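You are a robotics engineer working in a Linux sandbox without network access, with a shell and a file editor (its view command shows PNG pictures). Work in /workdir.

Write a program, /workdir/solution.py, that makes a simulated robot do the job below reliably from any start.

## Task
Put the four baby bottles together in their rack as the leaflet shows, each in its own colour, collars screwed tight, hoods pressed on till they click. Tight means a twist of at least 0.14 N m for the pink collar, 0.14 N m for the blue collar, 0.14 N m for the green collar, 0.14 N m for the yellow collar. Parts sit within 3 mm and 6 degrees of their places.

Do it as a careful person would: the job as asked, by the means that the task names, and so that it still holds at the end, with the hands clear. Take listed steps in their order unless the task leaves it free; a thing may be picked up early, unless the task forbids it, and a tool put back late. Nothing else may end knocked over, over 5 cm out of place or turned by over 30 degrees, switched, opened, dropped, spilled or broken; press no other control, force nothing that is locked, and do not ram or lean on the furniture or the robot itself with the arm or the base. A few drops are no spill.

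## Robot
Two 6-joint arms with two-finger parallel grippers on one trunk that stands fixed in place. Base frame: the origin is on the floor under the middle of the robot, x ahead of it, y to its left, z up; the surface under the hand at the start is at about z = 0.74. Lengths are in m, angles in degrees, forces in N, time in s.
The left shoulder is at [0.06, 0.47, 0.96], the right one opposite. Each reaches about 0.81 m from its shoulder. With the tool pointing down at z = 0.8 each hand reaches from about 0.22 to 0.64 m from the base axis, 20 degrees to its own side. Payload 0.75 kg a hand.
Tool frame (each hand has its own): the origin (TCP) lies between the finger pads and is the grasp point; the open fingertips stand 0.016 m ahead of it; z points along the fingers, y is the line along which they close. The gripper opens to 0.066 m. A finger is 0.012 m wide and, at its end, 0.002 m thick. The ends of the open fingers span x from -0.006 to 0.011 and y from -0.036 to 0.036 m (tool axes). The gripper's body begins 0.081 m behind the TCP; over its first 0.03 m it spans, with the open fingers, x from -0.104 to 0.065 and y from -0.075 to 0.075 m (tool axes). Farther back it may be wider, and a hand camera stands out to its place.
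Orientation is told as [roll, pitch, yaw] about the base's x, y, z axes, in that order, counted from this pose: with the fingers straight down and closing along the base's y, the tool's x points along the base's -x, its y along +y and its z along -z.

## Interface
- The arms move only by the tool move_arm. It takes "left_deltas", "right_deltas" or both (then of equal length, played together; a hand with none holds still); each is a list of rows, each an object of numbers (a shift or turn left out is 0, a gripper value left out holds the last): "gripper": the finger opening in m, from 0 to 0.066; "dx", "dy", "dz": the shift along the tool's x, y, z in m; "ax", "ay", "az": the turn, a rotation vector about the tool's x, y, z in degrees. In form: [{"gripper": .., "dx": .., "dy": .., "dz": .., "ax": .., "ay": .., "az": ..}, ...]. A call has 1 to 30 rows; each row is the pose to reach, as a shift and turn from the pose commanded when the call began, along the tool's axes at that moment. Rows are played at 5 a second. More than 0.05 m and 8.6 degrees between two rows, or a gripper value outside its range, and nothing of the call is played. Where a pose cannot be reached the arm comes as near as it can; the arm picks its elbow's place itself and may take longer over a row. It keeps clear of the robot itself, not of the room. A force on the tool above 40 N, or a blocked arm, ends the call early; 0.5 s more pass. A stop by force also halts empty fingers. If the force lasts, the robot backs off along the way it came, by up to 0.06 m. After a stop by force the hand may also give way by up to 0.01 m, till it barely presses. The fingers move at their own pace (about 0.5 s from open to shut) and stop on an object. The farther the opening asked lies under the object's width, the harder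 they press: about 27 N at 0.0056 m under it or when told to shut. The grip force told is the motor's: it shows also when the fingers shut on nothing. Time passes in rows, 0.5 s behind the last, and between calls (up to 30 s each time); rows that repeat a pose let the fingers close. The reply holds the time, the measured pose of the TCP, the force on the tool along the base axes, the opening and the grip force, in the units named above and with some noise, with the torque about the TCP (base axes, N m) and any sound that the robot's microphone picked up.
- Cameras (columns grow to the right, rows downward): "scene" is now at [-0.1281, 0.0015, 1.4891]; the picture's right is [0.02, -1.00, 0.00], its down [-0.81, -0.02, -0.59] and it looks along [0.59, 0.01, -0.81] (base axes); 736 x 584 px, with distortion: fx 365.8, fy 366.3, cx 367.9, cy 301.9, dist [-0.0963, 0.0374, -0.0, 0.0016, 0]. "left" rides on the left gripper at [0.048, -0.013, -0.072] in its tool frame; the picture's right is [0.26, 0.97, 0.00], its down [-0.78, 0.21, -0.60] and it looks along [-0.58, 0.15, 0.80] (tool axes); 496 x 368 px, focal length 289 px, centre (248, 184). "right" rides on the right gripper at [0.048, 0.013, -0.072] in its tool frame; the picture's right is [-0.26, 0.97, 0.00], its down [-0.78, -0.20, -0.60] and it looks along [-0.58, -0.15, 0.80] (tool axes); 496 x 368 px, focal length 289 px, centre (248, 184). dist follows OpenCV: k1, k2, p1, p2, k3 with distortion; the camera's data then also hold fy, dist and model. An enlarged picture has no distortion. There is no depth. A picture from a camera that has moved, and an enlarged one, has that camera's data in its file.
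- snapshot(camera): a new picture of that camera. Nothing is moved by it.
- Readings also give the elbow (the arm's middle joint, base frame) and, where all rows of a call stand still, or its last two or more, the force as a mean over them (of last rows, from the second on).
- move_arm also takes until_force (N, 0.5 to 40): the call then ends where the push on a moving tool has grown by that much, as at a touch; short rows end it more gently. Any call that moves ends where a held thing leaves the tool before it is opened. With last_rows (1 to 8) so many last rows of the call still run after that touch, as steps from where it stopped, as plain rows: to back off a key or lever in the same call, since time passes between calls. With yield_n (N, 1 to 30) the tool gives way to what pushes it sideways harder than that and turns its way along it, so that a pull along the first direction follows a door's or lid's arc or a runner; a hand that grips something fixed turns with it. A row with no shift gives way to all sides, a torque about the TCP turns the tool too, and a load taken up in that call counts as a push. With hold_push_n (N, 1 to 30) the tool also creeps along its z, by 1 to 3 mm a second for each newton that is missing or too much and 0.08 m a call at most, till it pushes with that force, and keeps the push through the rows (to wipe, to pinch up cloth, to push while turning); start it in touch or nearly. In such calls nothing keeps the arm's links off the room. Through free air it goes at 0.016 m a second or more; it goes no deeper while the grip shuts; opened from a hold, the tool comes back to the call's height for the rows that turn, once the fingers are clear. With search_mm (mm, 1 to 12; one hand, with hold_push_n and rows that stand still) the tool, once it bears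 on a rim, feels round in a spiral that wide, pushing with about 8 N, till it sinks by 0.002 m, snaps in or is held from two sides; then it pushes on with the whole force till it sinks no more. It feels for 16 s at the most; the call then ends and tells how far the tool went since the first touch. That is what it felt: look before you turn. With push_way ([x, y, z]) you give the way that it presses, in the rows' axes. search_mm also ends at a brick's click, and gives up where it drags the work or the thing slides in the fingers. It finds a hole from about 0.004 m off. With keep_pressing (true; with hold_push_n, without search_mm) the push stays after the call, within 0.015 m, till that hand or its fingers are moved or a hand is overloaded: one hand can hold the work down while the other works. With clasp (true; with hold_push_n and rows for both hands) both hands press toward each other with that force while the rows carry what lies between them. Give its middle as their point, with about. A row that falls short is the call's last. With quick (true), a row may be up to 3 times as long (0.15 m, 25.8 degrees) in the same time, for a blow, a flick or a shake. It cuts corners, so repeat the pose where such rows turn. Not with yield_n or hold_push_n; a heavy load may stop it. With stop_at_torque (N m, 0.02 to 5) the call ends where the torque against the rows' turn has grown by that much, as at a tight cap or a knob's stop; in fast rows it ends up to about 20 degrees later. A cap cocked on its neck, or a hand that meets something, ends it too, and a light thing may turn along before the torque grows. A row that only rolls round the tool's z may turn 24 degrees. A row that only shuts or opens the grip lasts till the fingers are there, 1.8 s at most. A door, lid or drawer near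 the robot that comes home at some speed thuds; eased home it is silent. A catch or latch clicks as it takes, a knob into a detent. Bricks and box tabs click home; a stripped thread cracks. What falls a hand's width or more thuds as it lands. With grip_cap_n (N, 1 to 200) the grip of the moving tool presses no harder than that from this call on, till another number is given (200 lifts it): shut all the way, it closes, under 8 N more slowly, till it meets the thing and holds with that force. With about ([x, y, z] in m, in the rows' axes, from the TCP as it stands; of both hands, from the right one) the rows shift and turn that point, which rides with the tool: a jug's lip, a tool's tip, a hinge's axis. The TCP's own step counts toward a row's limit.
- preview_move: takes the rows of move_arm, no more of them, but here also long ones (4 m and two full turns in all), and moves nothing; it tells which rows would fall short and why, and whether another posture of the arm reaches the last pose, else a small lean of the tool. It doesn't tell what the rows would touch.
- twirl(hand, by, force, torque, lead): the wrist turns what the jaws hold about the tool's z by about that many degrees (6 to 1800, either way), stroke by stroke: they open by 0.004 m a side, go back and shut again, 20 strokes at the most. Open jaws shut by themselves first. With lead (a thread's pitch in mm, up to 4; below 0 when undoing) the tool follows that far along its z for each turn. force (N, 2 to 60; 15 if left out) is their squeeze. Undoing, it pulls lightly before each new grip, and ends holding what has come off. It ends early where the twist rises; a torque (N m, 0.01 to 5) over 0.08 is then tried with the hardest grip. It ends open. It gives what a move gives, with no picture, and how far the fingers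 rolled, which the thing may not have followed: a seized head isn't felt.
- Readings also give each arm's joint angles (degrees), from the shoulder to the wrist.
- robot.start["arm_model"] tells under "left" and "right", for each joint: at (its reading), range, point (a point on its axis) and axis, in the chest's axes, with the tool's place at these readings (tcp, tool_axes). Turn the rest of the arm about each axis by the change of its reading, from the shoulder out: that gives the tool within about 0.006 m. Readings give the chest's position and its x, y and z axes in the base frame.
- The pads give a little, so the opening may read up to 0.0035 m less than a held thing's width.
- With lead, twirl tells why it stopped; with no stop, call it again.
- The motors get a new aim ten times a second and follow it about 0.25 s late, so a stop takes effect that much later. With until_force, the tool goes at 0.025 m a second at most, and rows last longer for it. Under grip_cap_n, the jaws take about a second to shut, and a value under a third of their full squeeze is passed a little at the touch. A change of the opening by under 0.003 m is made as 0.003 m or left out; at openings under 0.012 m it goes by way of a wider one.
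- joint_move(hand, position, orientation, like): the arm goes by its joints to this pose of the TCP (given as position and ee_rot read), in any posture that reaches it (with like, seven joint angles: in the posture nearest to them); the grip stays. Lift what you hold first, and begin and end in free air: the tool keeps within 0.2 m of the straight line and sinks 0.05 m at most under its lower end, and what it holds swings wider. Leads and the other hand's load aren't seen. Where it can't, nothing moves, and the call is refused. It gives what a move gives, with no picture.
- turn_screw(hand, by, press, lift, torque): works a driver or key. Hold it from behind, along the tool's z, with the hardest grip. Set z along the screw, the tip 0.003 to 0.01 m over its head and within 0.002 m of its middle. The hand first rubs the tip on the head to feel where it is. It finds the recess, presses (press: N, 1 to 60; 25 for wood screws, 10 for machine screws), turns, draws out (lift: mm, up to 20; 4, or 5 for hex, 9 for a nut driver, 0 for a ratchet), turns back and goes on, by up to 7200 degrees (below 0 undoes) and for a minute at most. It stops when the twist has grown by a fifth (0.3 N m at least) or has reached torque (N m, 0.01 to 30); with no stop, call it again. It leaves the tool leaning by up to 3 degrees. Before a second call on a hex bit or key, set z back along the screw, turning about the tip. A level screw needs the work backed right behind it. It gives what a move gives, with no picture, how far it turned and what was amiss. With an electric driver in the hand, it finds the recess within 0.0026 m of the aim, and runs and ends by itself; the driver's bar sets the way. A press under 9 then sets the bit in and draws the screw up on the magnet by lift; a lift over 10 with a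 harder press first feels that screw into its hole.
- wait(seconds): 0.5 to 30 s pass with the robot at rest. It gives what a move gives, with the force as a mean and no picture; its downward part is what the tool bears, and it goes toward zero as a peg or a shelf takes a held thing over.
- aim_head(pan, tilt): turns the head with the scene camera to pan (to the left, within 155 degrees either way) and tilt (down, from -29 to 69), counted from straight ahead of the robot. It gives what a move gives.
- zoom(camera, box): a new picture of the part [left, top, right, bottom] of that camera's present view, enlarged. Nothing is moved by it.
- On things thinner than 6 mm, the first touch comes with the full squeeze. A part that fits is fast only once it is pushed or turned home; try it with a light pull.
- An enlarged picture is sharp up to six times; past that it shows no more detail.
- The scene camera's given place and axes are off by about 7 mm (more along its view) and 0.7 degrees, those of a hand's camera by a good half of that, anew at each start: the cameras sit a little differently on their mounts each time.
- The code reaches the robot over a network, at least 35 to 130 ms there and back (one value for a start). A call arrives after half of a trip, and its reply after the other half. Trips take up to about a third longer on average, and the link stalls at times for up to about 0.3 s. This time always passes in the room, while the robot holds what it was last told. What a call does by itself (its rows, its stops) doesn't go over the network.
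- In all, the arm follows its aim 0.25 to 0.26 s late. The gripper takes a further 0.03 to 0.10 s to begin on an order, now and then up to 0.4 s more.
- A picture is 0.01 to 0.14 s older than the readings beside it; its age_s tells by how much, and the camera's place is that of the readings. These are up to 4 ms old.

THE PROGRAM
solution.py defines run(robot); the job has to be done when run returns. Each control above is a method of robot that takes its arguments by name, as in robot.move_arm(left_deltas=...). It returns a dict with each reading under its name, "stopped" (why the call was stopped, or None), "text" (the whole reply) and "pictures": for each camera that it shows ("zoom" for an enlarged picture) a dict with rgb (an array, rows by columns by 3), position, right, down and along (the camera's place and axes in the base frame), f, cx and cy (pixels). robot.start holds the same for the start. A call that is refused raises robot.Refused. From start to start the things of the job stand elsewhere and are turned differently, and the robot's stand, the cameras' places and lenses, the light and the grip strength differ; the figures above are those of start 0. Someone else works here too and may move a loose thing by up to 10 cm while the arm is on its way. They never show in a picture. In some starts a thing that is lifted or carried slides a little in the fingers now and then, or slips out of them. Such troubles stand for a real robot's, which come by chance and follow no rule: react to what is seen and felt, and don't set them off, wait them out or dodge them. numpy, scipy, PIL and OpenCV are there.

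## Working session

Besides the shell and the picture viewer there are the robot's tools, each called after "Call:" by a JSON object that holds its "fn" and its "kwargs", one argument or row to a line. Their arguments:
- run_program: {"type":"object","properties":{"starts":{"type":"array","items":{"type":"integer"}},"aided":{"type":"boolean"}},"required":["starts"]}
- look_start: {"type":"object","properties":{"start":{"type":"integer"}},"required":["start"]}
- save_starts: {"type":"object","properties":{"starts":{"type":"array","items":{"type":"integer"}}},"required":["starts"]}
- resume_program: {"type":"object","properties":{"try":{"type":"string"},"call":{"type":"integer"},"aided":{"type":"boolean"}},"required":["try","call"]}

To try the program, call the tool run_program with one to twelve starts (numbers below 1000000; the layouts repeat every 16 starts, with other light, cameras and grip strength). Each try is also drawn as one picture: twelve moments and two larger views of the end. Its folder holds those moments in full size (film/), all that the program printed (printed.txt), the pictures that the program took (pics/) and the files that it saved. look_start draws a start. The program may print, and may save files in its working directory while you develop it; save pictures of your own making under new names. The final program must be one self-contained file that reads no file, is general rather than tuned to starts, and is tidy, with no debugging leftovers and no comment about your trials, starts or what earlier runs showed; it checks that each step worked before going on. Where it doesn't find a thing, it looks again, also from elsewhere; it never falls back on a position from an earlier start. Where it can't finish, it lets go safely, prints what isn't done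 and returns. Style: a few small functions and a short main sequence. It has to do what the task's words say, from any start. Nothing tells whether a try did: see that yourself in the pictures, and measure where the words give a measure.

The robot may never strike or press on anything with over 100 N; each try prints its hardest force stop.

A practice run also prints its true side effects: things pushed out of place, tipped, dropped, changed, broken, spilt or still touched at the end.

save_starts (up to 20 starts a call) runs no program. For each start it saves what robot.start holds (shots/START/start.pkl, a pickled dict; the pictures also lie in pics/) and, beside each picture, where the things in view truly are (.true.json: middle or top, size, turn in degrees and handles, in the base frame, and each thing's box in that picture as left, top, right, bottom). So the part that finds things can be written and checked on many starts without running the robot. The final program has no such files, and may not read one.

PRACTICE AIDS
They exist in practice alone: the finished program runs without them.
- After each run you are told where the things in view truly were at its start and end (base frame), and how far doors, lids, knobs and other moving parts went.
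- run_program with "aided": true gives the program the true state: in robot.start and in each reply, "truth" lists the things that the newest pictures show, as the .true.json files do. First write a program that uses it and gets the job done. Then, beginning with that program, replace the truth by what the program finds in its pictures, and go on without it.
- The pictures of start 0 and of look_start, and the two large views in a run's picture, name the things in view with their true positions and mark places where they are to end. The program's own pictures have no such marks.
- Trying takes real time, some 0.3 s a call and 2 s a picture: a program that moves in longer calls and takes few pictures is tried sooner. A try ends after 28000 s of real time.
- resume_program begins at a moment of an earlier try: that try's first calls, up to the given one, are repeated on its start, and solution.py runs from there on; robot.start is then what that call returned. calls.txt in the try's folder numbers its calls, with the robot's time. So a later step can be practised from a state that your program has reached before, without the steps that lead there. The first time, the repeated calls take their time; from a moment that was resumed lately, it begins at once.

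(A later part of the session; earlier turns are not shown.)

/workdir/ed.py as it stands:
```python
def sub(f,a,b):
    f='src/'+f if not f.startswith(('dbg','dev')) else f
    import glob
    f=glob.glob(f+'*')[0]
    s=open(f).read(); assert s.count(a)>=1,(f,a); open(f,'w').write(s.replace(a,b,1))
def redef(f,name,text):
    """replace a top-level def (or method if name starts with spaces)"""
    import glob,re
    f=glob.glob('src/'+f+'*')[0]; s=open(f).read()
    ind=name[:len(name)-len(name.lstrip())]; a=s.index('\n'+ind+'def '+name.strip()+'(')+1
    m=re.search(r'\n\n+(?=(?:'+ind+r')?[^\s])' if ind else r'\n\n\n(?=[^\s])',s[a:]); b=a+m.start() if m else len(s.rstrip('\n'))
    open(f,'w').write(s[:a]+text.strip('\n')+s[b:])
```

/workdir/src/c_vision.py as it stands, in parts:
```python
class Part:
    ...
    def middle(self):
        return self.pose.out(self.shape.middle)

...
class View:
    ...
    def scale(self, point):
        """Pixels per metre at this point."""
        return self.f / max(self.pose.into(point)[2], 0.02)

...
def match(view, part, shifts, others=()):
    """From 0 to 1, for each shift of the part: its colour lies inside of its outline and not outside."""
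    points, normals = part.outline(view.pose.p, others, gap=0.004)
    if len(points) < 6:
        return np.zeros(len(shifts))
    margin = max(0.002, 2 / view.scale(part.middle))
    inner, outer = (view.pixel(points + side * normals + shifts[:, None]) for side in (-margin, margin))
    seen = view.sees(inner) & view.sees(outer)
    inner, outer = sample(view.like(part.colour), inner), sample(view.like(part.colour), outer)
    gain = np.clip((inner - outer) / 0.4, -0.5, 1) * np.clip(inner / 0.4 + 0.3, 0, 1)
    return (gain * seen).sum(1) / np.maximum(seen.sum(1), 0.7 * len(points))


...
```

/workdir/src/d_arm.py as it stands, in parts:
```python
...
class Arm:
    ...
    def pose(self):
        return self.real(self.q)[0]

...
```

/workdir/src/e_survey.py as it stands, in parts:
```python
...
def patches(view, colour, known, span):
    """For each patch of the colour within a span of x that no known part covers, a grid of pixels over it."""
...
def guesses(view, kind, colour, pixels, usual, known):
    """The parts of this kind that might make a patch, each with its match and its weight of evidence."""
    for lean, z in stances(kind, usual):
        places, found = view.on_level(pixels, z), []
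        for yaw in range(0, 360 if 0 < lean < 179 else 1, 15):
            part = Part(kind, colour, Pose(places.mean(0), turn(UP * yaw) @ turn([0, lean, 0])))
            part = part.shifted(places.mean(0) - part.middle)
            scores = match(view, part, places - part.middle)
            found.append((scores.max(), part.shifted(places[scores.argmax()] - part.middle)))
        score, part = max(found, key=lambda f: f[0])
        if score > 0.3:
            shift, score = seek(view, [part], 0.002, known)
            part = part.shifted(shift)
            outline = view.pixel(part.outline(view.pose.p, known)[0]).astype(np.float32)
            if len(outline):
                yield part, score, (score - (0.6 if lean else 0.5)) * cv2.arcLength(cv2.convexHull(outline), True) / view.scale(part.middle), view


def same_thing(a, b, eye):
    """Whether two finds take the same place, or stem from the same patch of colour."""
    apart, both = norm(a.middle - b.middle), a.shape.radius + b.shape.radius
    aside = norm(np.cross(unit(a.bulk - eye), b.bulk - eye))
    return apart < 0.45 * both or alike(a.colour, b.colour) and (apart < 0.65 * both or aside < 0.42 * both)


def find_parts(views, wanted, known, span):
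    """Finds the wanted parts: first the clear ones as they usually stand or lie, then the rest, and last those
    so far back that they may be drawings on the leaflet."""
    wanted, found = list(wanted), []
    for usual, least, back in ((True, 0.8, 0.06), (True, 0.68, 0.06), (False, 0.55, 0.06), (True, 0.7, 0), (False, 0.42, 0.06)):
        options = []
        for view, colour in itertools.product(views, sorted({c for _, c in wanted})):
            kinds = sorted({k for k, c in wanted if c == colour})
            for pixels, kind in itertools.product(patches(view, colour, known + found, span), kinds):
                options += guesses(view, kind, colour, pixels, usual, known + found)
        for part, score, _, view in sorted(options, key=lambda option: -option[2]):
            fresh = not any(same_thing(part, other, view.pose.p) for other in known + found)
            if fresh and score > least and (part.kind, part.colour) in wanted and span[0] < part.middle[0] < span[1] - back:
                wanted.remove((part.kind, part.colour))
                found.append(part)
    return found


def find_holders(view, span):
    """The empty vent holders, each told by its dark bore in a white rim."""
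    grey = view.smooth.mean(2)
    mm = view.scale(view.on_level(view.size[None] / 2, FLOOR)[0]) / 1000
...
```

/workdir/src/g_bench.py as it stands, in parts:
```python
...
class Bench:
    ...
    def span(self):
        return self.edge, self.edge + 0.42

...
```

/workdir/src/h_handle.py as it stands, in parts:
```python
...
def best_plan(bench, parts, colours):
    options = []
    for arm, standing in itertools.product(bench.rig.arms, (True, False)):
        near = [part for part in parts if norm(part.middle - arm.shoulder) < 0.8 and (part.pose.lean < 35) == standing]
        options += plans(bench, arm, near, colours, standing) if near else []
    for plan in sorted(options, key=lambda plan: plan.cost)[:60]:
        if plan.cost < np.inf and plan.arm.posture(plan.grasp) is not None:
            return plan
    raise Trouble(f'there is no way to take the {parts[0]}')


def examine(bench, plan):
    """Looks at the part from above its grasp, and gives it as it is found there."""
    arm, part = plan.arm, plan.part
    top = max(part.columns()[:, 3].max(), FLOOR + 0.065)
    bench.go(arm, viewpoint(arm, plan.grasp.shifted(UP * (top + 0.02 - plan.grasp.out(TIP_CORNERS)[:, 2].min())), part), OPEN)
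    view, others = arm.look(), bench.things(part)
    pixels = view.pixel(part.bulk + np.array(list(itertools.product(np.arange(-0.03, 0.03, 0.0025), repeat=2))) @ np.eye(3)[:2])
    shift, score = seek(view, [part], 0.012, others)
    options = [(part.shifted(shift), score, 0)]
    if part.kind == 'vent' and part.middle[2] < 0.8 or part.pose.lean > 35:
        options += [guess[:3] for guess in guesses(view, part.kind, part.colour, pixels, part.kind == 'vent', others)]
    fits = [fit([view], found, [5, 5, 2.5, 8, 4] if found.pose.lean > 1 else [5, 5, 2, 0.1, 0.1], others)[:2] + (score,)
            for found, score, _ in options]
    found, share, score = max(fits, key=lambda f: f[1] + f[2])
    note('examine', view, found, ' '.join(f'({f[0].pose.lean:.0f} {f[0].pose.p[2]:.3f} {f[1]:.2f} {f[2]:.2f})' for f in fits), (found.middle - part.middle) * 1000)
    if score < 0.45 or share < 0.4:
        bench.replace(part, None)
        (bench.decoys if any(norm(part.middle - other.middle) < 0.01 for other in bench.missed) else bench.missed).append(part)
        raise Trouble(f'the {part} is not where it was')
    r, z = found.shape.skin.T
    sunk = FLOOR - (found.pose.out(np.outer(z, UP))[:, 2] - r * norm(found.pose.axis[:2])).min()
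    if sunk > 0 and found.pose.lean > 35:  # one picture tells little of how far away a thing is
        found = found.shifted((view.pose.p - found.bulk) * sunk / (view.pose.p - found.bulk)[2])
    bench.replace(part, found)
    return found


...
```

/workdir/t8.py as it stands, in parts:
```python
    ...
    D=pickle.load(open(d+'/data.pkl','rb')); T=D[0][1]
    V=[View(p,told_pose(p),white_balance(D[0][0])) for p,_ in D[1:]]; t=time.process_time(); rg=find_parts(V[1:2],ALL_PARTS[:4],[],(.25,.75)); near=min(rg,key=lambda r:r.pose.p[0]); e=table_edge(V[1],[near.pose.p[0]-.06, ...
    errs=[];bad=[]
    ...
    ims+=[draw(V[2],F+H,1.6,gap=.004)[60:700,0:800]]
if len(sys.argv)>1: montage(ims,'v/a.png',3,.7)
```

View /workdir/v/a.png

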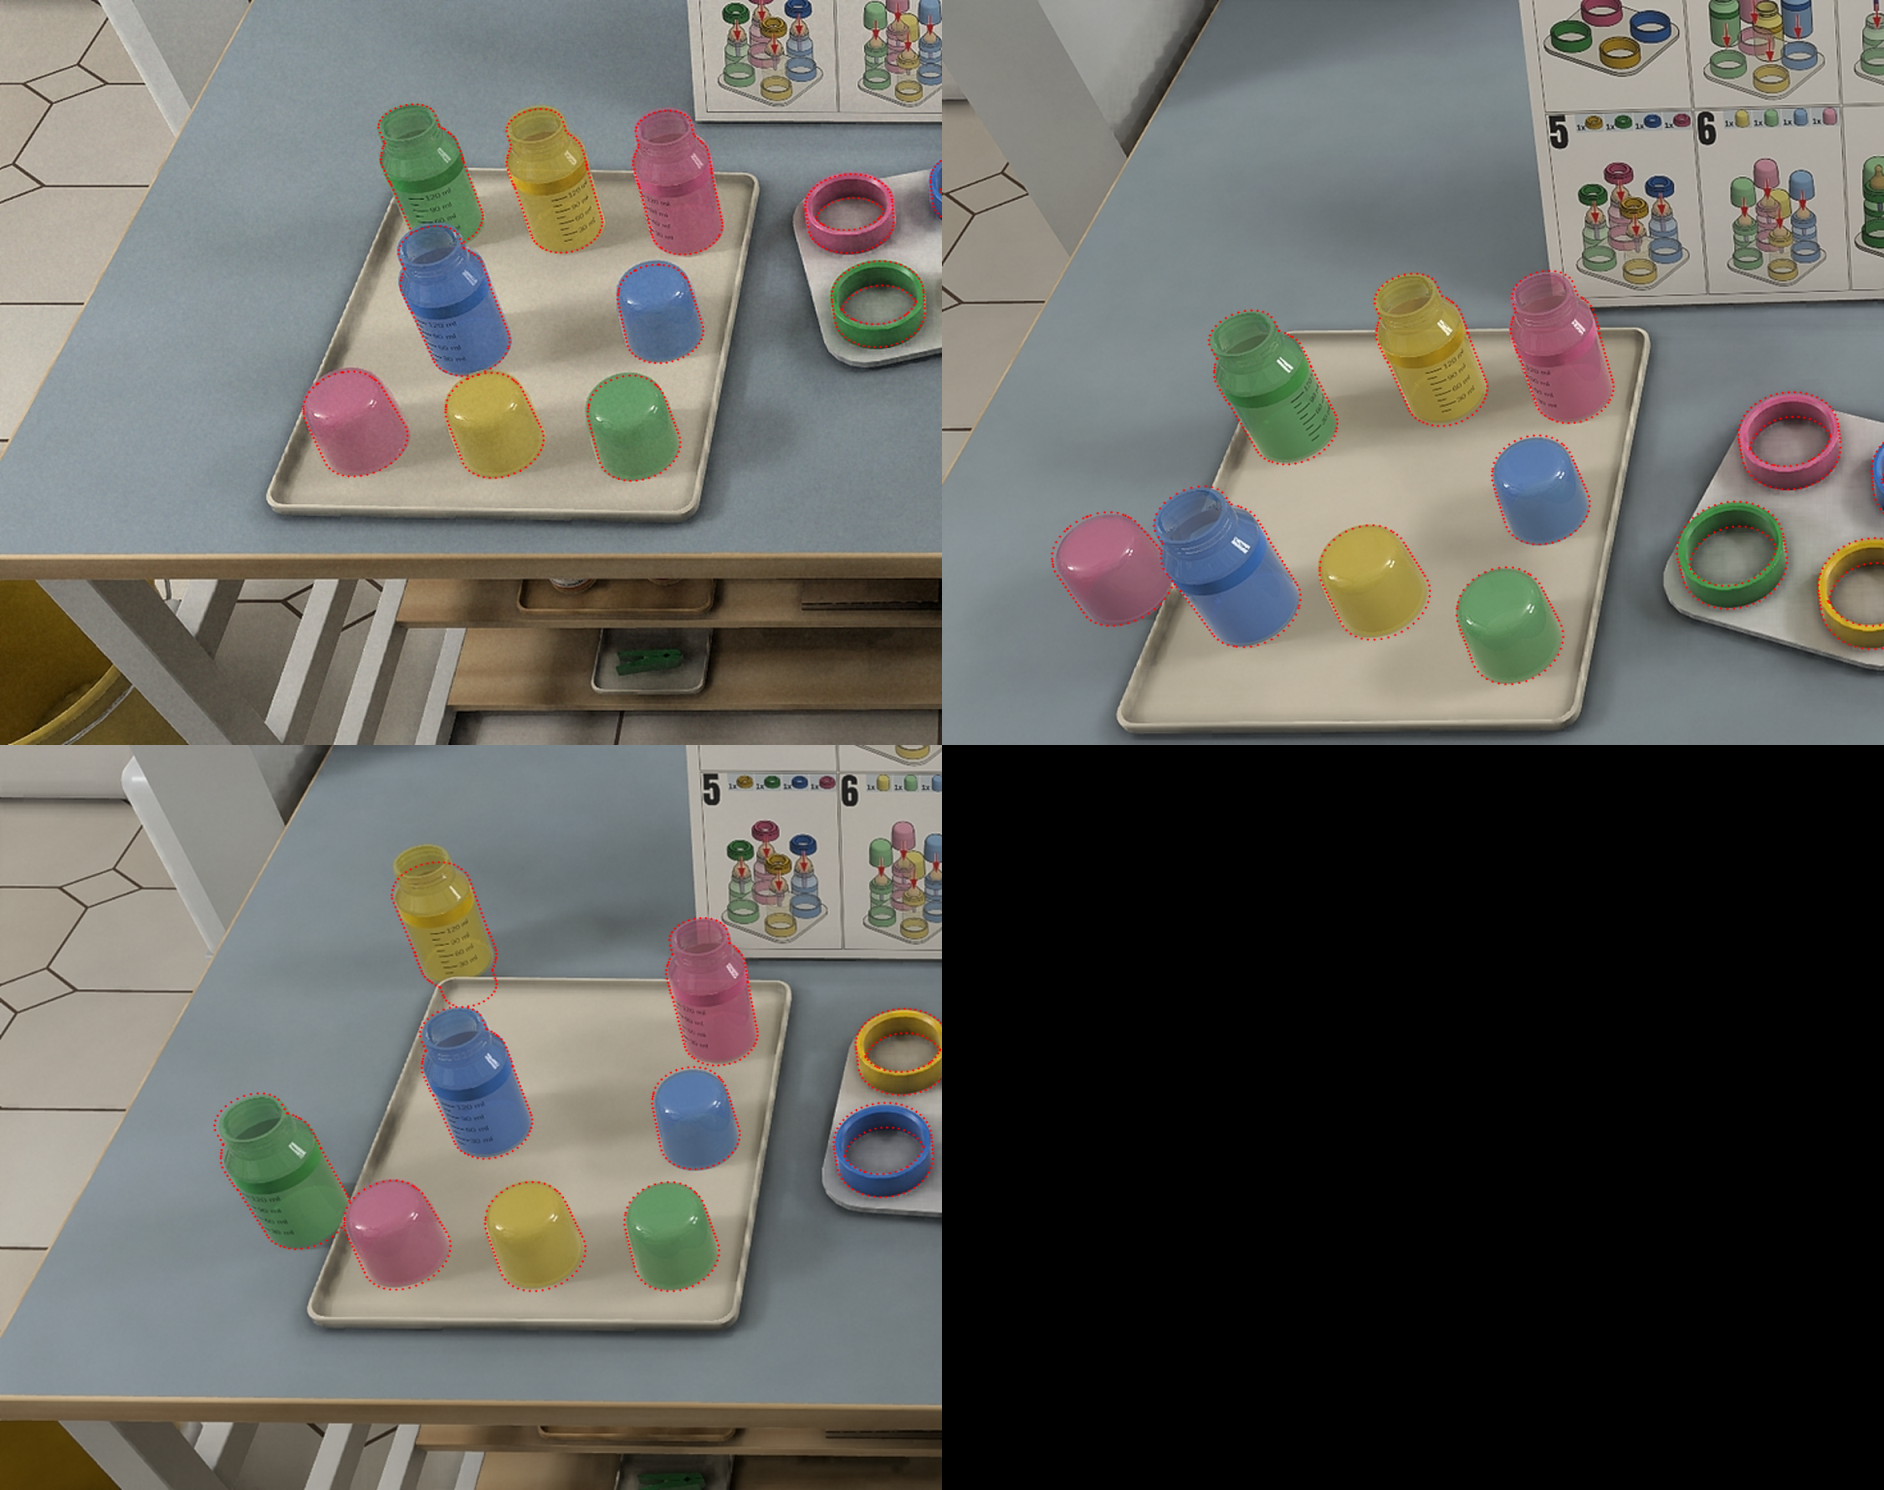

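```bash
cd /workdir && cat ed.py build.sh && python3 - <<'E'
from ed import *
sub('e_', """        options = []
        for view, colour in""", """        options, outside = [], []
        for view, colour in""")
sub('e_', """            fresh = not any(same_thing(part, other, view.pose.p) for other in known + found)
            if fresh and score > least and (part.kind, part.colour) in wanted and span[0] < part.middle[0] < span[1] - back:
                wanted.remove((part.kind, part.colour))
                found.append(part)
""", """            taken = any(same_thing(part, other, view.pose.p) for other in known + found + outside)
            if taken or score < least or (part.kind, part.colour) not in wanted:
                continue
            if span[0] < part.middle[0] < span[1] - back:
                wanted.remove((part.kind, part.colour))
                found.append(part)
            else:
                outside.append(part)
""")
E
python3 t8.py | sed 's/low.*BAD/BAD/' | cut -c1-200; cat dbg.py
```

```text
def sub(f,a,b):
    f='src/'+f if not f.startswith(('dbg','dev')) else f
    import glob
    f=glob.glob(f+'*')[0]
    s=open(f).read(); assert s.count(a)>=1,(f,a); open(f,'w').write(s.replace(a,b,1))
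def redef(f,name,text):
    """replace a top-level def (or method if name starts with spaces)"""
    import glob,re
    f=glob.glob('src/'+f+'*')[0]; s=open(f).read()
    ind=name[:len(name)-len(name.lstrip())]; a=s.index('\n'+ind+'def '+name.strip()+'(')+1
    m=re.search(r'\n\n+(?=(?:'+ind+r')?[^\s])' if ind else r'\n\n\n(?=[^\s])',s[a:]); b=a+m.start() if m else len(s.rstrip('\n'))
    open(f,'w').write(s[:a]+text.strip('\n')+s[b:])
#!/bin/bash
# build.sh "dict(...)" : src + debug tail with OPT (until=kind, moves=n, resume=(run,call)); build.sh : final (note lines stripped)
if [ -z "$1" ]; then cat src/*.py | grep -v '^ *note(' > solution.py; else (cat src/*.py dbg.py; echo "OPT = $1") > solution.py; fi; python3 -m py_compile solution.py
006_start1 24 3 [0.321, 0.088, 0.368] 2.6s BAD []
006_start10 24 1 [0.3, 0.089, 0.305] 2.1s BAD []
006_start11 24 2 [0.345, 0.087, 0.298] 2.1s BAD []
006_start4 24 2 [0.276, 0.078, 0.326] 1.9s BAD []
006_start5 24 3 [0.362, 0.077, 0.329] 2.2s BAD [('vent tube', [0.71, -0.283, 0.756], 70, 70)]
006_start6 24 2 [0.279, 0.086, 0.358] 1.9s BAD [('vent tube', [0.567, -0.275, 0.782], 0, 0)]
006_start8 24 3 [0.281, 0.081, 0.332] 2.4s BAD [('vent tube', [0.574, -0.249, 0.756], 70, 0)]
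006_start9 23 2 [0.267, 0.078, 0.321] 1.8s BAD [('vent tube', [0.538, -0.385, 0.756], 70, 0)]
016_start16 24 2 [0.268, 0.083, 0.359] 1.8s BAD []
016_start18 24 2 [0.277, 0.083, 0.344] 1.9s BAD []
016_start23 24 2 [0.282, 0.088, 0.388] 5.0s BAD [('vent tube', [0.573, -0.24, 0.782], 0, 70)]
016_start28 24 2 [0.379, 0.078, 0.319] 2.0s BAD [('green feeding bottle', [0.638, 0.39, 0.793], 0, 0)]
016_start29 24 1 [0.266, 0.022, 0.25] 1.9s BAD []
016_start30 24 0 [0.305, 0.073, 0.368] 4.0s BAD []


# ---- debug tail
import pickle, os, time, traceback
np.set_printoptions(precision=2, suppress=True, linewidth=200)
SHOTS, DBG = [], dict(calls=0, truth=[], states={})
LOG = open('log.txt', 'w', buffering=1)
def print(*a): LOG.write(' '.join(map(str, a)) + '\n')
def plain(p): return p and (p.kind, p.colour, p.pose.p, p.pose.R, p.squash)
def unplain(t): return t and Part(t[0], t[1], Pose(t[2], t[3]), *t[4:])
def fmt(x):
    if isinstance(x, np.ndarray): return '[' + ' '.join(f'{v:.3f}' if abs(x).max() < 1.3 else f'{v:.1f}' for v in x.ravel()) + ']'
    return f'{x:.4g}' if isinstance(x, float) else str(x)
def note(tag, view, part, *info):
    rig = DBG['rig']; parts = part if isinstance(part, list) else [part] if part else []
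    extra = ''
    if view is not None and len(parts) == 1:
        T = [t for t in DBG['truth'] if parts[0].kind.replace('ring', 'rack') in t['name'] and norm(np.array(t['centre']) - parts[0].middle) < .03]
        T.sort(key=lambda t: norm(np.array(t['centre']) - parts[0].middle))
        if T: extra = f" | T d={fmt((parts[0].middle - T[0]['centre']) * 1000 + 1e-9)} tilt {T[0]['tilt']}"
    for v in view if isinstance(view, list) else [view] if view is not None else []:
        SHOTS.append(dict(tag=tag, jpg=cv2.imencode('.jpg', v.rgb.clip(0, 255).astype(np.uint8), [cv2.IMWRITE_JPEG_QUALITY, 94, cv2.IMWRITE_JPEG_SAMPLING_FACTOR, cv2.IMWRITE_JPEG_SAMPLING_FACTOR_444])[1], f=v.f, cx=v.centre[0] + .5, cy=v.centre[1] + .5, p=v.pose.p, R=v.pose.R,
                          side=v.arm and v.arm.side, q=getattr(v, 'q', None), tool=v.arm and (v.arm.pose.p, v.arm.pose.R), width=v.arm and v.arm.width, parts=[plain(p) for p in parts], truth=DBG['truth']))
    print(f"{rig.last['time_s']:.0f}s c{DBG['calls']}", f'#{len(SHOTS) - 1}' if view is not None else '', tag, parts[0] if len(parts) == 1 else '', *map(fmt, info), extra)
class Proxy:
    def __init__(self, robot): self.real, self.start, self.Refused = robot, robot.start, robot.Refused
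    def __getattr__(self, name):
        def call(**kw):
            DBG['calls'] += 1
            r = getattr(self.real, name)(**kw)
            if r.get('pictures') and 'truth' in r: DBG['truth'] = r['truth']
            heard = [l for l in r['text'].split('\n') if l.startswith('heard')]
            if heard or r.get('stopped'): print('   !', name, heard, r.get('stopped'))
            for l in r['text'].split('\n'):
                key = ''.join(c for c in l[:30] if c.isalpha())[:14]
                if key not in DBG.setdefault('keys', set()):
                    DBG['keys'].add(key)
                    if DBG['calls'] > 16: print('   ?', l[:200])
            return r
        return call
def save_state(bench, tag):
    rig = bench.rig
    DBG['states'][DBG['calls']] = dict(tag=tag, errors=rig.errors, head=rig.head if not DBG['states'] else None,
        arms=[dict(errors=a.errors, aim=a.aim.copy(), strain=a.strain, held=plain(a.held), held_width=a.held_width, parked=a.parked, push=a.push, mishaps=a.mishaps) for a in rig.arms],
        loose=[plain(p) for p in bench.loose], holders=[plain(p) for p in bench.holders], askew=[plain(p) for p in bench.askew],
        stacks={c: [plain(p) for p in s] for c, s in bench.stacks.items()}, edge=bench.edge, done=set(bench.done), vacant=list(bench.vacant), failed=[(f.p, f.R) for f in bench.failed], missed=[plain(p) for p in bench.missed], decoys=[plain(p) for p in bench.decoys], surveyed=bench.surveyed, clicked=rig.clicked)
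    print(f"== {tag} t={rig.last['time_s']:.0f} call {DBG['calls']} cpu {time.process_time():.0f}")
def load_state(bench, D, call):
    S, rig = D['states'][call], bench.rig
    rig.errors, rig.head = S['errors'], D['head']
    for a, s in zip(rig.arms, S['arms']): a.__dict__.update(s); a.held = unplain(s['held'])
    bench.loose, bench.holders, bench.askew = ([unplain(p) for p in S[k]] for k in ('loose', 'holders', 'askew'))
    bench.stacks = {c: [unplain(p) for p in s] for c, s in S['stacks'].items()}; bench.edge, bench.done = S['edge'], S['done']
    bench.vacant, bench.failed, bench.surveyed, rig.clicked = S['vacant'], [Pose(*f) for f in S['failed']], S['surveyed'], S['clicked']; DBG['calls'] = call
    bench.missed, bench.decoys = ([unplain(p) for p in S[k]] for k in ('missed', 'decoys'))
_run, _next_move, _draw_rack, _look_round, _Bench, _Rig = run, next_move, draw_rack, look_round, Bench, Rig
class Halt(Exception): pass
def next_move(bench):
    kind = (ORDER + ('end',))[min(map(len, bench.stacks.values()))]
    save_state(bench, kind)
    if OPT.get('until') == kind or OPT.get('moves', 1e9) <= 0: raise Halt()
    more = _next_move(bench)
    if more and 'moves' in OPT: OPT['moves'] -= 1
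    return more
def draw_rack(bench):
    if 'resume' in OPT and DBG['D']['states'][OPT['resume'][1]]['tag'] != 'rack': return
    save_state(bench, 'rack'); return _draw_rack(bench)
def look_round(bench):
    if 'resume' not in OPT: return _look_round(bench)
    load_state(bench, DBG['D'], OPT['resume'][1]); bench.rig.call('wait', seconds=.5)
def Rig(robot):
    rig = _Rig.__new__(_Rig); DBG['rig'] = rig; rig.__init__(robot); return rig
def run(robot):
    proxy = Proxy(robot)
    if 'resume' in OPT:
        DBG['D'] = pickle.load(open(f"/workdir/runs/{OPT['resume'][0]}/data.pkl", 'rb')); proxy.start = DBG['D']['start']
    try: _run(proxy)
    except Halt: pass
    except Exception: print(traceback.format_exc()); __import__('sys').stdout.write('CRASH\n')
    finally: pickle.dump(dict(shots=SHOTS, states=DBG['states'], start=proxy.start, head=DBG['rig'].head), open('data.pkl', 'wb'))
```

```bash
cd /workdir && sed -i "s/montage(ims,'v\/a.png',3,.7)/montage(ims,'v\/a.png',2,1)/" t8.py && python3 t8.py 23,29,6,9
```

```text
006_start6 24 2 [0.279, 0.086, 0.358] 1.7s low [('vent', 70)] BAD [('vent tube', [0.567, -0.275, 0.782], 0, 0)]
006_start9 23 2 [0.267, 0.078, 0.321] 1.6s low [] BAD [('vent tube', [0.538, -0.385, 0.756], 70, 0)]
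016_start23 24 2 [0.282, 0.088, 0.388] 4.5s low [('vent', 70)] BAD [('vent tube', [0.573, -0.24, 0.782], 0, 70)]
016_start29 24 1 [0.266, 0.022, 0.25] 1.7s low [] BAD []
```

View /workdir/v/a.png

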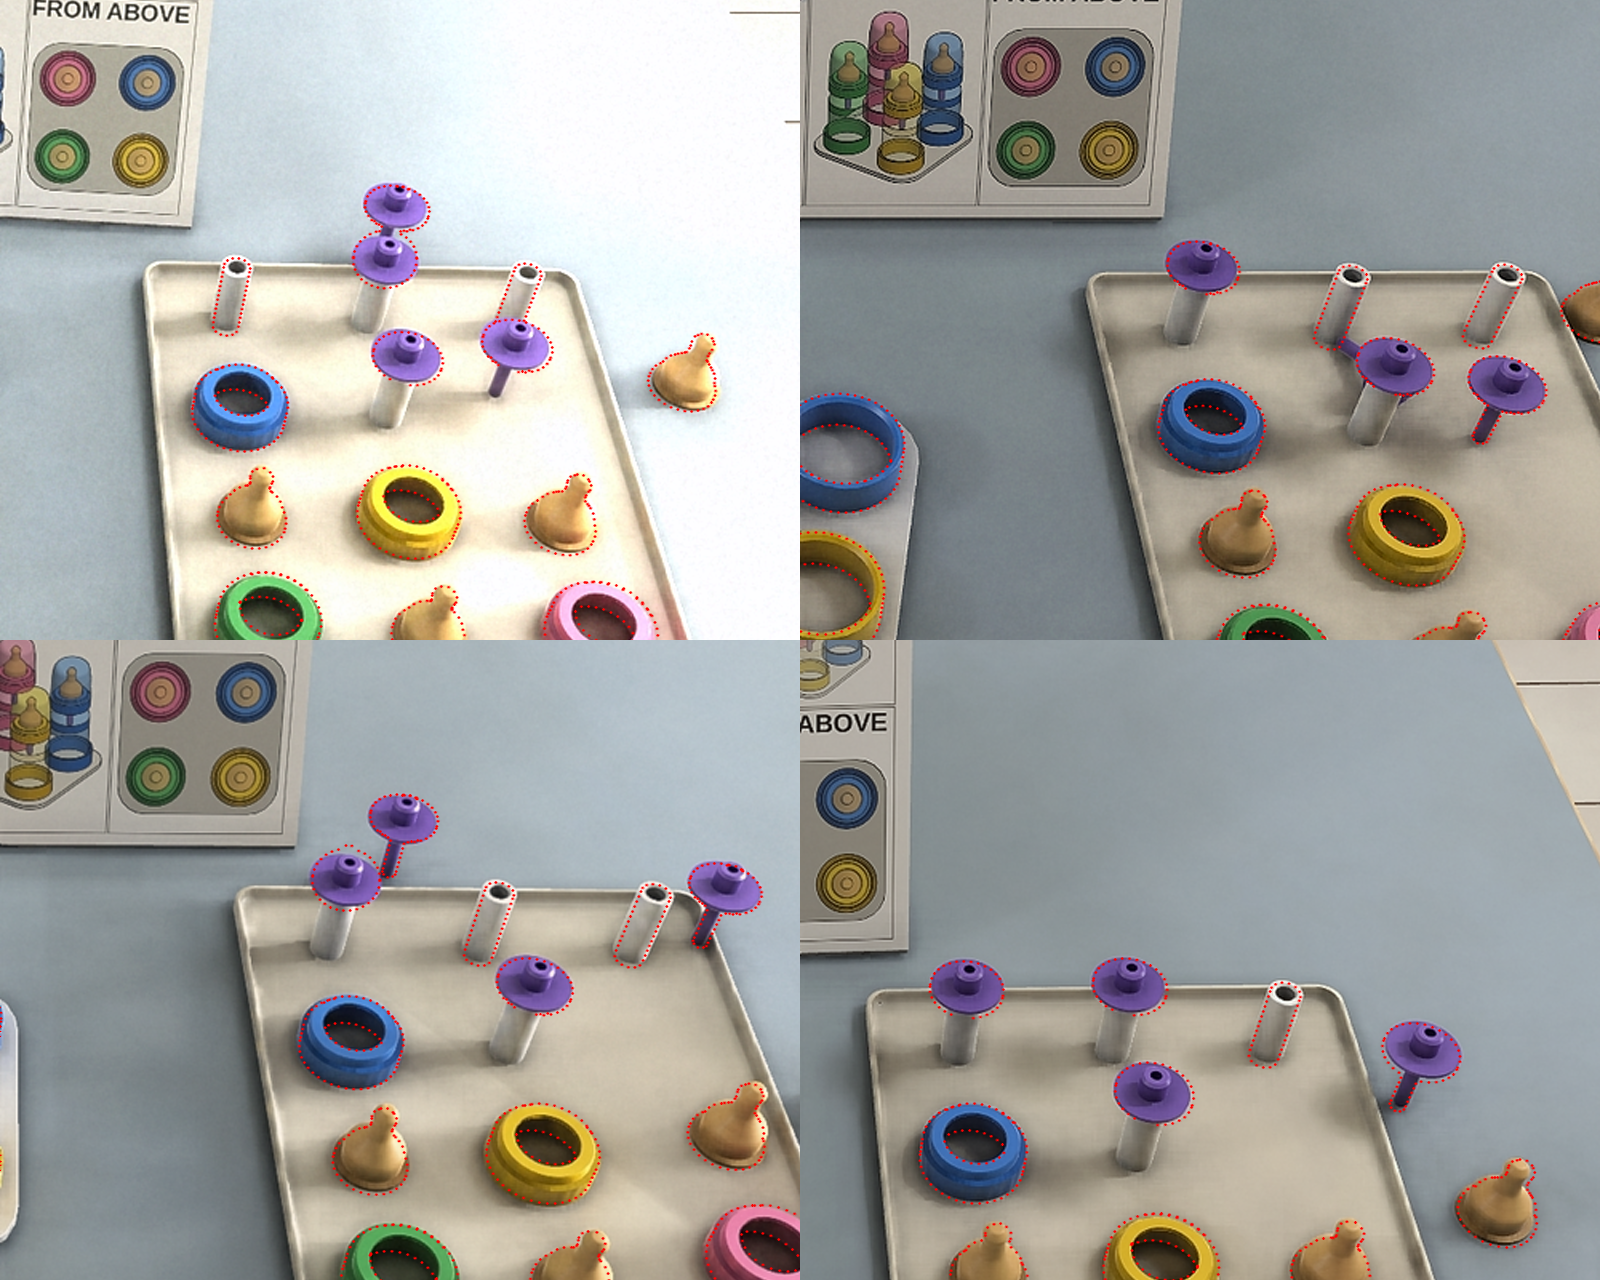

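```bash
cd /workdir && python3 - <<'E'
from ed import *
redef('e_', 'find_parts', '''
def find_parts(views, wanted, known, span):
    """Finds the wanted parts: first the clear ones as they usually stand or lie, then the rest, and last those
    so far back that they may be drawings on the leaflet."""
    wanted, found, outside = list(wanted), [], []
    for usual, least, back in ((True, 0.8, 0.06), (True, 0.68, 0.06), (False, 0.55, 0.06), (True, 0.7, 0), (False, 0.42, 0.06)):
        options, outside = [], outside if back else []
        for view, colour in itertools.product(views, sorted({c for _, c in wanted})):
            kinds = sorted({k for k, c in wanted if c == colour})
            for pixels, kind in itertools.product(patches(view, colour, known + found + outside, span), kinds):
                options += guesses(view, kind, colour, pixels, usual, known + found + outside)
        for part, score, _, view in sorted(options, key=lambda option: -option[2]):
            taken = any(same_thing(part, other, view.pose.p) for other in known + found + outside)
            if score > least and not taken and (part.kind, part.colour) in wanted:
                if span[0] < part.middle[0] < span[1] - back:
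                    wanted.remove((part.kind, part.colour))
                    found.append(part)
                else:
                    outside.append(part)
    return found
''')
E
python3 t8.py | sed 's/low.*BAD/BAD/' | cut -c1-200; ./build.sh "dict()"
```

```text
006_start1 24 3 [0.321, 0.088, 0.368] 1.9s BAD []
006_start10 24 1 [0.3, 0.089, 0.305] 1.7s BAD []
006_start11 24 2 [0.345, 0.087, 0.298] 1.7s BAD []
006_start4 24 2 [0.276, 0.078, 0.326] 1.6s BAD []
006_start5 24 3 [0.362, 0.077, 0.329] 1.9s BAD [('vent tube', [0.71, -0.283, 0.756], 70, 70)]
006_start6 24 2 [0.279, 0.086, 0.358] 1.5s BAD [('vent tube', [0.567, -0.275, 0.782], 0, 0)]
006_start8 24 3 [0.281, 0.081, 0.332] 2.0s BAD [('vent tube', [0.574, -0.249, 0.756], 70, 0)]
006_start9 23 2 [0.267, 0.078, 0.321] 1.5s BAD [('vent tube', [0.538, -0.385, 0.756], 70, 0)]
016_start16 24 2 [0.268, 0.083, 0.359] 1.5s BAD []
016_start18 24 2 [0.277, 0.083, 0.344] 1.6s BAD []
016_start23 24 2 [0.282, 0.088, 0.388] 2.9s BAD [('vent tube', [0.573, -0.24, 0.782], 0, 70)]
016_start28 24 2 [0.379, 0.078, 0.319] 1.7s BAD [('green feeding bottle', [0.638, 0.39, 0.793], 0, 0)]
016_start29 24 1 [0.266, 0.022, 0.25] 1.6s BAD []
016_start30 24 0 [0.305, 0.073, 0.368] 2.8s BAD []
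```

```bash
cd /workdir && python3 - <<'E'
from ed import *
redef('e_', 'find_parts', '''
def best_guesses(views, wanted, known, span, usual, least):
    """For each patch of colour that no known part covers, the likeliest of the wanted parts that match it."""
    for view, colour in itertools.product(views, sorted({c for _, c in wanted})):
        for pixels in patches(view, colour, known, span):
            options = [(weight, part, view) for kind in sorted({k for k, c in wanted if c == colour})
                       for part, score, weight in guesses(view, kind, colour, pixels, usual, known)
                       if score > least and not any(same_thing(part, other, view.pose.p) for other in known)]
            if options:
                yield max(options, key=lambda option: option[0])


def find_parts(views, wanted, known, span):
    """Finds the wanted parts: first the clear ones as they usually stand or lie, then the rest, and last those
    so far back that they may be drawings on the leaflet."""
    wanted, found, outside = list(wanted), [], []
    for usual, least, back in ((True, 0.8, 0.06), (True, 0.68, 0.06), (False, 0.55, 0.06), (True, 0.7, 0), (False, 0.42, 0.06)):
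        outside, count = outside if back else [], -1
        while count < len(found + outside):
            count, options = len(found + outside), best_guesses(views, wanted, known + found + outside, span, usual, least)
            for _, part, view in sorted(options, key=lambda option: -option[0]):
                if (part.kind, part.colour) not in wanted or any(same_thing(part, other, view.pose.p) for other in found + outside):
                    continue
                if span[0] < part.middle[0] < span[1] - back:
                    wanted.remove((part.kind, part.colour))
                    found.append(part)
                else:
                    outside.append(part)
    return found
''')
sub('e_', " / view.scale(part.middle), view\n", " / view.scale(part.middle)\n")
sub('h_', "options += [guess[:3] for guess in guesses(view, part.kind, part.colour, pixels, part.kind == 'vent', others)]", "options += guesses(view, part.kind, part.colour, pixels, part.kind == 'vent', others)")
E
python3 t8.py | sed 's/low.*BAD/BAD/' | cut -c1-200; ./build.sh "dict()"
```

```text
006_start1 24 3 [0.321, 0.088, 0.368] 1.8s BAD []
006_start10 24 1 [0.3, 0.089, 0.305] 1.8s BAD []
006_start11 24 2 [0.345, 0.087, 0.298] 2.0s BAD []
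006_start4 24 2 [0.276, 0.078, 0.326] 1.6s BAD []
006_start5 24 3 [0.362, 0.077, 0.329] 2.0s BAD [('vent tube', [0.71, -0.283, 0.756], 70, 70)]
006_start6 24 2 [0.279, 0.086, 0.35] 1.8s BAD []
006_start8 24 3 [0.281, 0.081, 0.332] 2.3s BAD [('vent tube', [0.574, -0.249, 0.756], 70, 0)]
006_start9 23 2 [0.267, 0.078, 0.321] 1.6s BAD [('vent tube', [0.538, -0.385, 0.756], 70, 0)]
016_start16 24 2 [0.268, 0.083, 0.359] 1.6s BAD []
016_start18 24 2 [0.277, 0.083, 0.344] 1.7s BAD []
016_start23 24 2 [0.282, 0.088, 0.388] 3.2s BAD []
016_start28 24 2 [0.379, 0.078, 0.319] 1.9s BAD [('green feeding bottle', [0.638, 0.39, 0.793], 0, 0)]
016_start29 24 1 [0.266, 0.022, 0.25] 1.8s BAD []
016_start30 24 0 [0.305, 0.073, 0.368] 3.2s BAD []
```

Call:
{"fn": "run_program", "kwargs": {
  "starts": [19,20,22,46]
}}

```text
start 19: the program ran to its end; ended at 1234 s after 1036 calls; force stops 2, the hardest at 40 N; side effects: none; picture: runs/024_start19/film.png
truly, at the start (base frame, m): bottle rack middle [0.479, 0.006, 0.754], turned -84.0 degrees; pink feeding bottle middle [0.564, 0.169, 0.793], turned -120.0 degrees; vent tube middle [0.506, -0.402, 0.772], turned -162.0 degrees; teat middle [0.357, -0.323, 0.765], turned -90.0 degrees; blue feeding bottle middle [0.479, 0.355, 0.793], turned -123.0 degrees; vent tube middle [0.573, -0.24, 0.782], turned -90.0 degrees; teat middle [0.429, -0.24, 0.765], turned -90.0 degrees; green feeding bottle middle [0.565, 0.339, 0.793], turned -70.0 degrees; vent tube middle [0.626, -0.302, 0.768], turned -76.0 degrees; teat middle [0.363, -0.481, 0.761], turned -107.0 degrees; yellow feeding bottle middle [0.564, 0.254, 0.793], turned -45.0 degrees; vent tube middle [0.501, -0.323, 0.782], turned -90.0 degrees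; teat middle [0.485, -0.485, 0.761], turned 135.0 degrees; pink collar middle [0.413, -0.395, 0.753], turned -11.0 degrees; pink hood middle [0.375, 0.34, 0.769], turned -90.0 degrees; blue collar middle [0.501, -0.24, 0.753], turned -90.0 degrees
truly, at the end (base frame, m): bottle rack middle [0.358, -0.003, 0.754], turned -91.0 degrees; pink feeding bottle middle [0.403, 0.041, 0.798], turned -164.0 degrees; teat middle [0.402, 0.04, 0.87], turned -75.0 degrees; blue feeding bottle middle [0.402, -0.048, 0.798], turned 165.0 degrees; vent tube middle [0.402, 0.041, 0.833], turned -29.0 degrees; teat middle [0.496, -0.172, 0.751], turned -91.0 degrees; green feeding bottle middle [0.314, 0.043, 0.798], turned -131.0 degrees; vent tube middle [0.329, -0.507, 0.752], turned 25.0 degrees; teat middle [0.313, -0.047, 0.87], turned -50.0 degrees; yellow feeding bottle middle [0.312, -0.047, 0.798], turned -105.0 degrees; vent tube middle [0.312, -0.047, 0.833], turned -46.0 degrees; teat middle [0.315, 0.044, 0.87], turned -164.0 degrees; pink collar middle [0.413, -0.395, 0.753], turned -11.0 degrees; pink hood middle [0.375, 0.34, 0.769], turned -90.0 degrees; blue collar middle [0.404, -0.05, 0.856], turned 119.0 degrees; blue hood middle [0.469, 0.17, 0.769], turned -90.0 degrees

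start 20: the program ran to its end; ended at 1288 s after 960 calls; force stops 0; side effects: none; picture: runs/024_start20/film.png
truly, at the start (base frame, m): bottle rack middle [0.441, 0.097, 0.754], turned -87.0 degrees; pink feeding bottle middle [0.56, 0.272, 0.793], turned -120.0 degrees; vent tube middle [0.544, -0.352, 0.755], turned 173.0 degrees; teat middle [0.357, -0.223, 0.765], turned -90.0 degrees; blue feeding bottle middle [0.464, 0.396, 0.793], turned -75.0 degrees; vent tube middle [0.573, -0.14, 0.782], turned -90.0 degrees; teat middle [0.429, -0.14, 0.765], turned -90.0 degrees; green feeding bottle middle [0.56, 0.442, 0.793], turned -70.0 degrees; vent tube middle [0.591, -0.254, 0.772], turned 150.0 degrees; teat middle [0.44, -0.382, 0.761], turned 55.0 degrees; yellow feeding bottle middle [0.56, 0.357, 0.793], turned -45.0 degrees; vent tube middle [0.501, -0.223, 0.782], turned -90.0 degrees; teat middle [0.501, -0.306, 0.765], turned -90.0 degrees; pink collar middle [0.348, -0.324, 0.753], turned 171.0 degrees; pink hood middle [0.37, 0.442, 0.769], turned -90.0 degrees; blue collar middle [0.501, -0.14, 0.753], turned -90.0 degrees
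truly, at the end (base frame, m): bottle rack middle [0.357, 0.011, 0.754], turned -89.0 degrees; pink feeding bottle middle [0.4, 0.056, 0.798], turned 139.0 degrees; blue feeding bottle middle [0.403, -0.033, 0.798], turned 143.0 degrees; green feeding bottle middle [0.31, 0.054, 0.798], turned 50.0 degrees; yellow feeding bottle middle [0.312, -0.036, 0.798], turned 78.0 degrees; pink collar middle [0.4, 0.056, 0.845], turned -17.0 degrees; pink hood middle [0.4, 0.056, 0.874], turned -136.0 degrees; blue collar middle [0.403, -0.033, 0.845], turned -1.0 degrees; blue hood middle [0.403, -0.033, 0.874], turned -121.0 degrees; green collar middle [0.31, 0.054, 0.845], turned -116.0 degrees; green hood middle [0.31, 0.054, 0.874], turned -119.0 degrees; yellow collar middle [0.312, -0.036, 0.845], turned -60.0 degrees; yellow hood middle [0.312, -0.036, 0.874], turned -134.0 degrees; bottle tray middle [0.465, 0.357, 0.745], turned -90.0 degrees

start 22: the program ran to its end; ended at 1280 s after 941 calls; force stops 0; side effects: none; picture: runs/024_start22/film.png
truly, at the start (base frame, m): bottle rack middle [0.496, 0.051, 0.754], turned -94.0 degrees; pink feeding bottle middle [0.56, 0.222, 0.793], turned -120.0 degrees; vent tube middle [0.512, -0.339, 0.772], turned -76.0 degrees; teat middle [0.351, -0.269, 0.765], turned -92.0 degrees; blue feeding bottle middle [0.465, 0.392, 0.793], turned -95.0 degrees; vent tube middle [0.626, -0.295, 0.768], turned -101.0 degrees; teat middle [0.425, -0.188, 0.765], turned -92.0 degrees; green feeding bottle middle [0.59, 0.465, 0.789], turned 150.0 degrees; vent tube middle [0.567, -0.275, 0.782], turned -92.0 degrees; teat middle [0.42, -0.354, 0.765], turned -92.0 degrees; yellow feeding bottle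 middle [0.363, 0.319, 0.793], turned -97.0 degrees; vent tube middle [0.495, -0.273, 0.782], turned -92.0 degrees; teat middle [0.52, -0.452, 0.761], turned -99.0 degrees; pink collar middle [0.348, -0.352, 0.753], turned -92.0 degrees; pink hood middle [0.37, 0.392, 0.769], turned -90.0 degrees; blue collar middle [0.497, -0.19, 0.753], turned -92.0 degrees
truly, at the end (base frame, m): bottle rack middle [0.355, -0.001, 0.754], turned -91.0 degrees; pink feeding bottle middle [0.401, 0.042, 0.798], turned 13.0 degrees; blue feeding bottle middle [0.4, -0.046, 0.798], turned 44.0 degrees; green feeding bottle middle [0.31, 0.044, 0.798], turned 29.0 degrees; yellow feeding bottle middle [0.31, -0.046, 0.798], turned 51.0 degrees; pink collar middle [0.401, 0.042, 0.845], turned -35.0 degrees; pink hood middle [0.401, 0.042, 0.874], turned -119.0 degrees; blue collar middle [0.4, -0.046, 0.845], turned -84.0 degrees; blue hood middle [0.4, -0.046, 0.874], turned -121.0 degrees; green collar middle [0.31, 0.044, 0.845], turned 29.0 degrees; green hood middle [0.31, 0.044, 0.874], turned -91.0 degrees; yellow collar middle [0.31, -0.046, 0.845], turned -62.0 degrees; yellow hood middle [0.31, -0.046, 0.874], turned 168.0 degrees; bottle tray middle [0.465, 0.307, 0.745], turned -90.0 degrees; teat tray middle [0.459, -0.272, 0.765], turned -92.0 degrees

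start 46: the program ran to its end; ended at 1350 s after 1048 calls; force stops 1, the hardest at 40 N; side effects: none; picture: runs/024_start46/film.png
truly, at the start (base frame, m): bottle rack middle [0.537, 0.048, 0.754], turned 86.0 degrees; pink feeding bottle middle [0.61, 0.222, 0.793], turned -120.0 degrees; vent tube middle [0.61, -0.351, 0.782], turned -90.0 degrees; teat middle [0.395, -0.266, 0.765], turned -90.0 degrees; blue feeding bottle middle [0.522, 0.363, 0.793], turned -91.0 degrees; vent tube middle [0.611, -0.185, 0.782], turned -90.0 degrees; teat middle [0.467, -0.184, 0.765], turned -90.0 degrees; green feeding bottle middle [0.449, 0.464, 0.789], turned -102.0 degrees; vent tube middle [0.611, -0.268, 0.782], turned -90.0 degrees; teat middle [0.431, -0.435, 0.761], turned -121.0 degrees; yellow feeding bottle middle [0.691, 0.433, 0.789], turned -56.0 degrees; vent tube middle [0.539, -0.267, 0.782], turned -90.0 degrees; teat middle [0.499, -0.366, 0.765], turned 88.0 degrees; pink collar middle [0.394, -0.349, 0.753], turned -90.0 degrees; pink hood middle [0.42, 0.392, 0.769], turned -90.0 degrees; blue collar middle [0.539, -0.184, 0.753], turned -90.0 degrees
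truly, at the end (base frame, m): bottle rack middle [0.407, 0.006, 0.754], turned 91.0 degrees; pink feeding bottle middle [0.363, -0.04, 0.798], turned 5.0 degrees; blue feeding bottle middle [0.361, 0.049, 0.798], turned 156.0 degrees; green feeding bottle middle [0.454, -0.038, 0.798], turned 145.0 degrees; yellow feeding bottle middle [0.451, 0.052, 0.798], turned -180.0 degrees; pink collar middle [0.363, -0.04, 0.845], turned -50.0 degrees; pink hood middle [0.363, -0.04, 0.874], turned -136.0 degrees; blue collar middle [0.361, 0.049, 0.845], turned 27.0 degrees; blue hood middle [0.361, 0.049, 0.874], turned -122.0 degrees; green collar middle [0.454, -0.038, 0.845], turned 34.0 degrees; green hood middle [0.454, -0.038, 0.874], turned -134.0 degrees; yellow collar middle [0.451, 0.052, 0.845], turned 41.0 degrees; yellow hood middle [0.451, 0.052, 0.874], turned -107.0 degrees; bottle tray middle [0.515, 0.307, 0.745], turned -90.0 degrees
```

```bash
cd /workdir; cp -r src src_024; cp solution.py solution_024.py; grep -n "Trouble\|done\|Traceback\|  !" runs/024_*/log.txt | grep -v "heard: a snap\|snap" | cut -c1-220; ls -la runs/024_*/data.pkl
```

```text
runs/024_start19/log.txt:94:Trouble: the yellow bottle does not go down.
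runs/024_start19/log.txt:279:   ! move_arm [] stopped in row 1 (right hand): the force on the tool passed its limit at 40 N (the readings are from after the stop); the commanded pose is now the measured one
runs/024_start19/log.txt:291:Trouble: the fingers do not find the collar's step.
runs/024_start19/log.txt:299:Trouble: the blue collar does not sit where it sat.
runs/024_start19/log.txt:313:   ! move_arm [] stopped in row 10 (right hand): the held thing left the tool; the commanded pose is now the measured one
runs/024_start19/log.txt:315:   ! move_arm [] stopped in row 3 (right hand): the held thing left the tool; the commanded pose is now the measured one
runs/024_start19/log.txt:328:Trouble: the blue collar does not go down.
runs/024_start19/log.txt:335:Trouble: the rack is not where it was.
runs/024_start19/log.txt:337:   ! move_arm [] stopped in row 7 (right hand): the force on the tool passed its limit at 40 N (the readings are from after the stop); the commanded pose is now the measured one
runs/024_start19/log.txt:363:Trouble: the collar does not sit on the blue stack.
runs/024_start19/log.txt:382:Trouble: the collar does not sit on the blue stack.
runs/024_start19/log.txt:401:Trouble: the collar does not sit on the blue stack.
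runs/024_start19/log.txt:418:Trouble: the collar does not sit on the blue stack.
runs/024_start19/log.txt:435:Trouble: the collar does not sit on the blue stack.
runs/024_start19/log.txt:464:Trouble: the collar does not sit on the blue stack.
runs/024_start19/log.txt:467:pink: not done: no collar, no hood
runs/024_start19/log.txt:468:blue: not done: no collar, no hood
runs/024_start19/log.txt:469:green: not done: no collar, no hood
runs/024_start19/log.txt:470:yellow: not done: no collar, no hood
runs/024_start20/log.txt:270:Trouble: the fingers do not get hold of the green collar.
runs/024_start20/log.txt:366:Trouble: the fingers do not get hold of the green collar.
runs/024_start20/log.txt:396:   ! move_arm [] stopped in row 1 (left hand): the held thing left the tool; the commanded pose is now the measured one
runs/024_start20/log.txt:503:pink: done
runs/024_start20/log.txt:504:blue: done
runs/024_start20/log.txt:505:green: done
runs/024_start20/log.txt:506:yellow: done
runs/024_start22/log.txt:338:   ! move_arm [] stopped in row 2 (right hand): the held thing left the tool; the commanded pose is now the measured one
runs/024_start22/log.txt:496:pink: done
runs/024_start22/log.txt:497:blue: done
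runs/024_start22/log.txt:498:green: done
runs/024_start22/log.txt:499:yellow: done
runs/024_start46/log.txt:233:Trouble: the collar does not sit on the green stack.
runs/024_start46/log.txt:427:   ! move_arm [] stopped in row 6 (left hand): the force on the tool passed its limit at 40 N (the readings are from after the stop); the commanded pose is now the measured one
runs/024_start46/log.txt:527:pink: done
runs/024_start46/log.txt:528:blue: done
runs/024_start46/log.txt:529:green: done
runs/024_start46/log.txt:530:yellow: done
-rw-r--r-- 1 agent agent 22682135 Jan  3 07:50 runs/024_start19/data.pkl
-rw-r--r-- 1 agent agent 19936828 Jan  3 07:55 runs/024_start20/data.pkl
-rw-r--r-- 1 agent agent 16253500 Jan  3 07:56 runs/024_start22/data.pkl
-rw-r--r-- 1 agent agent 18869514 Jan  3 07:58 runs/024_start46/data.pkl
```

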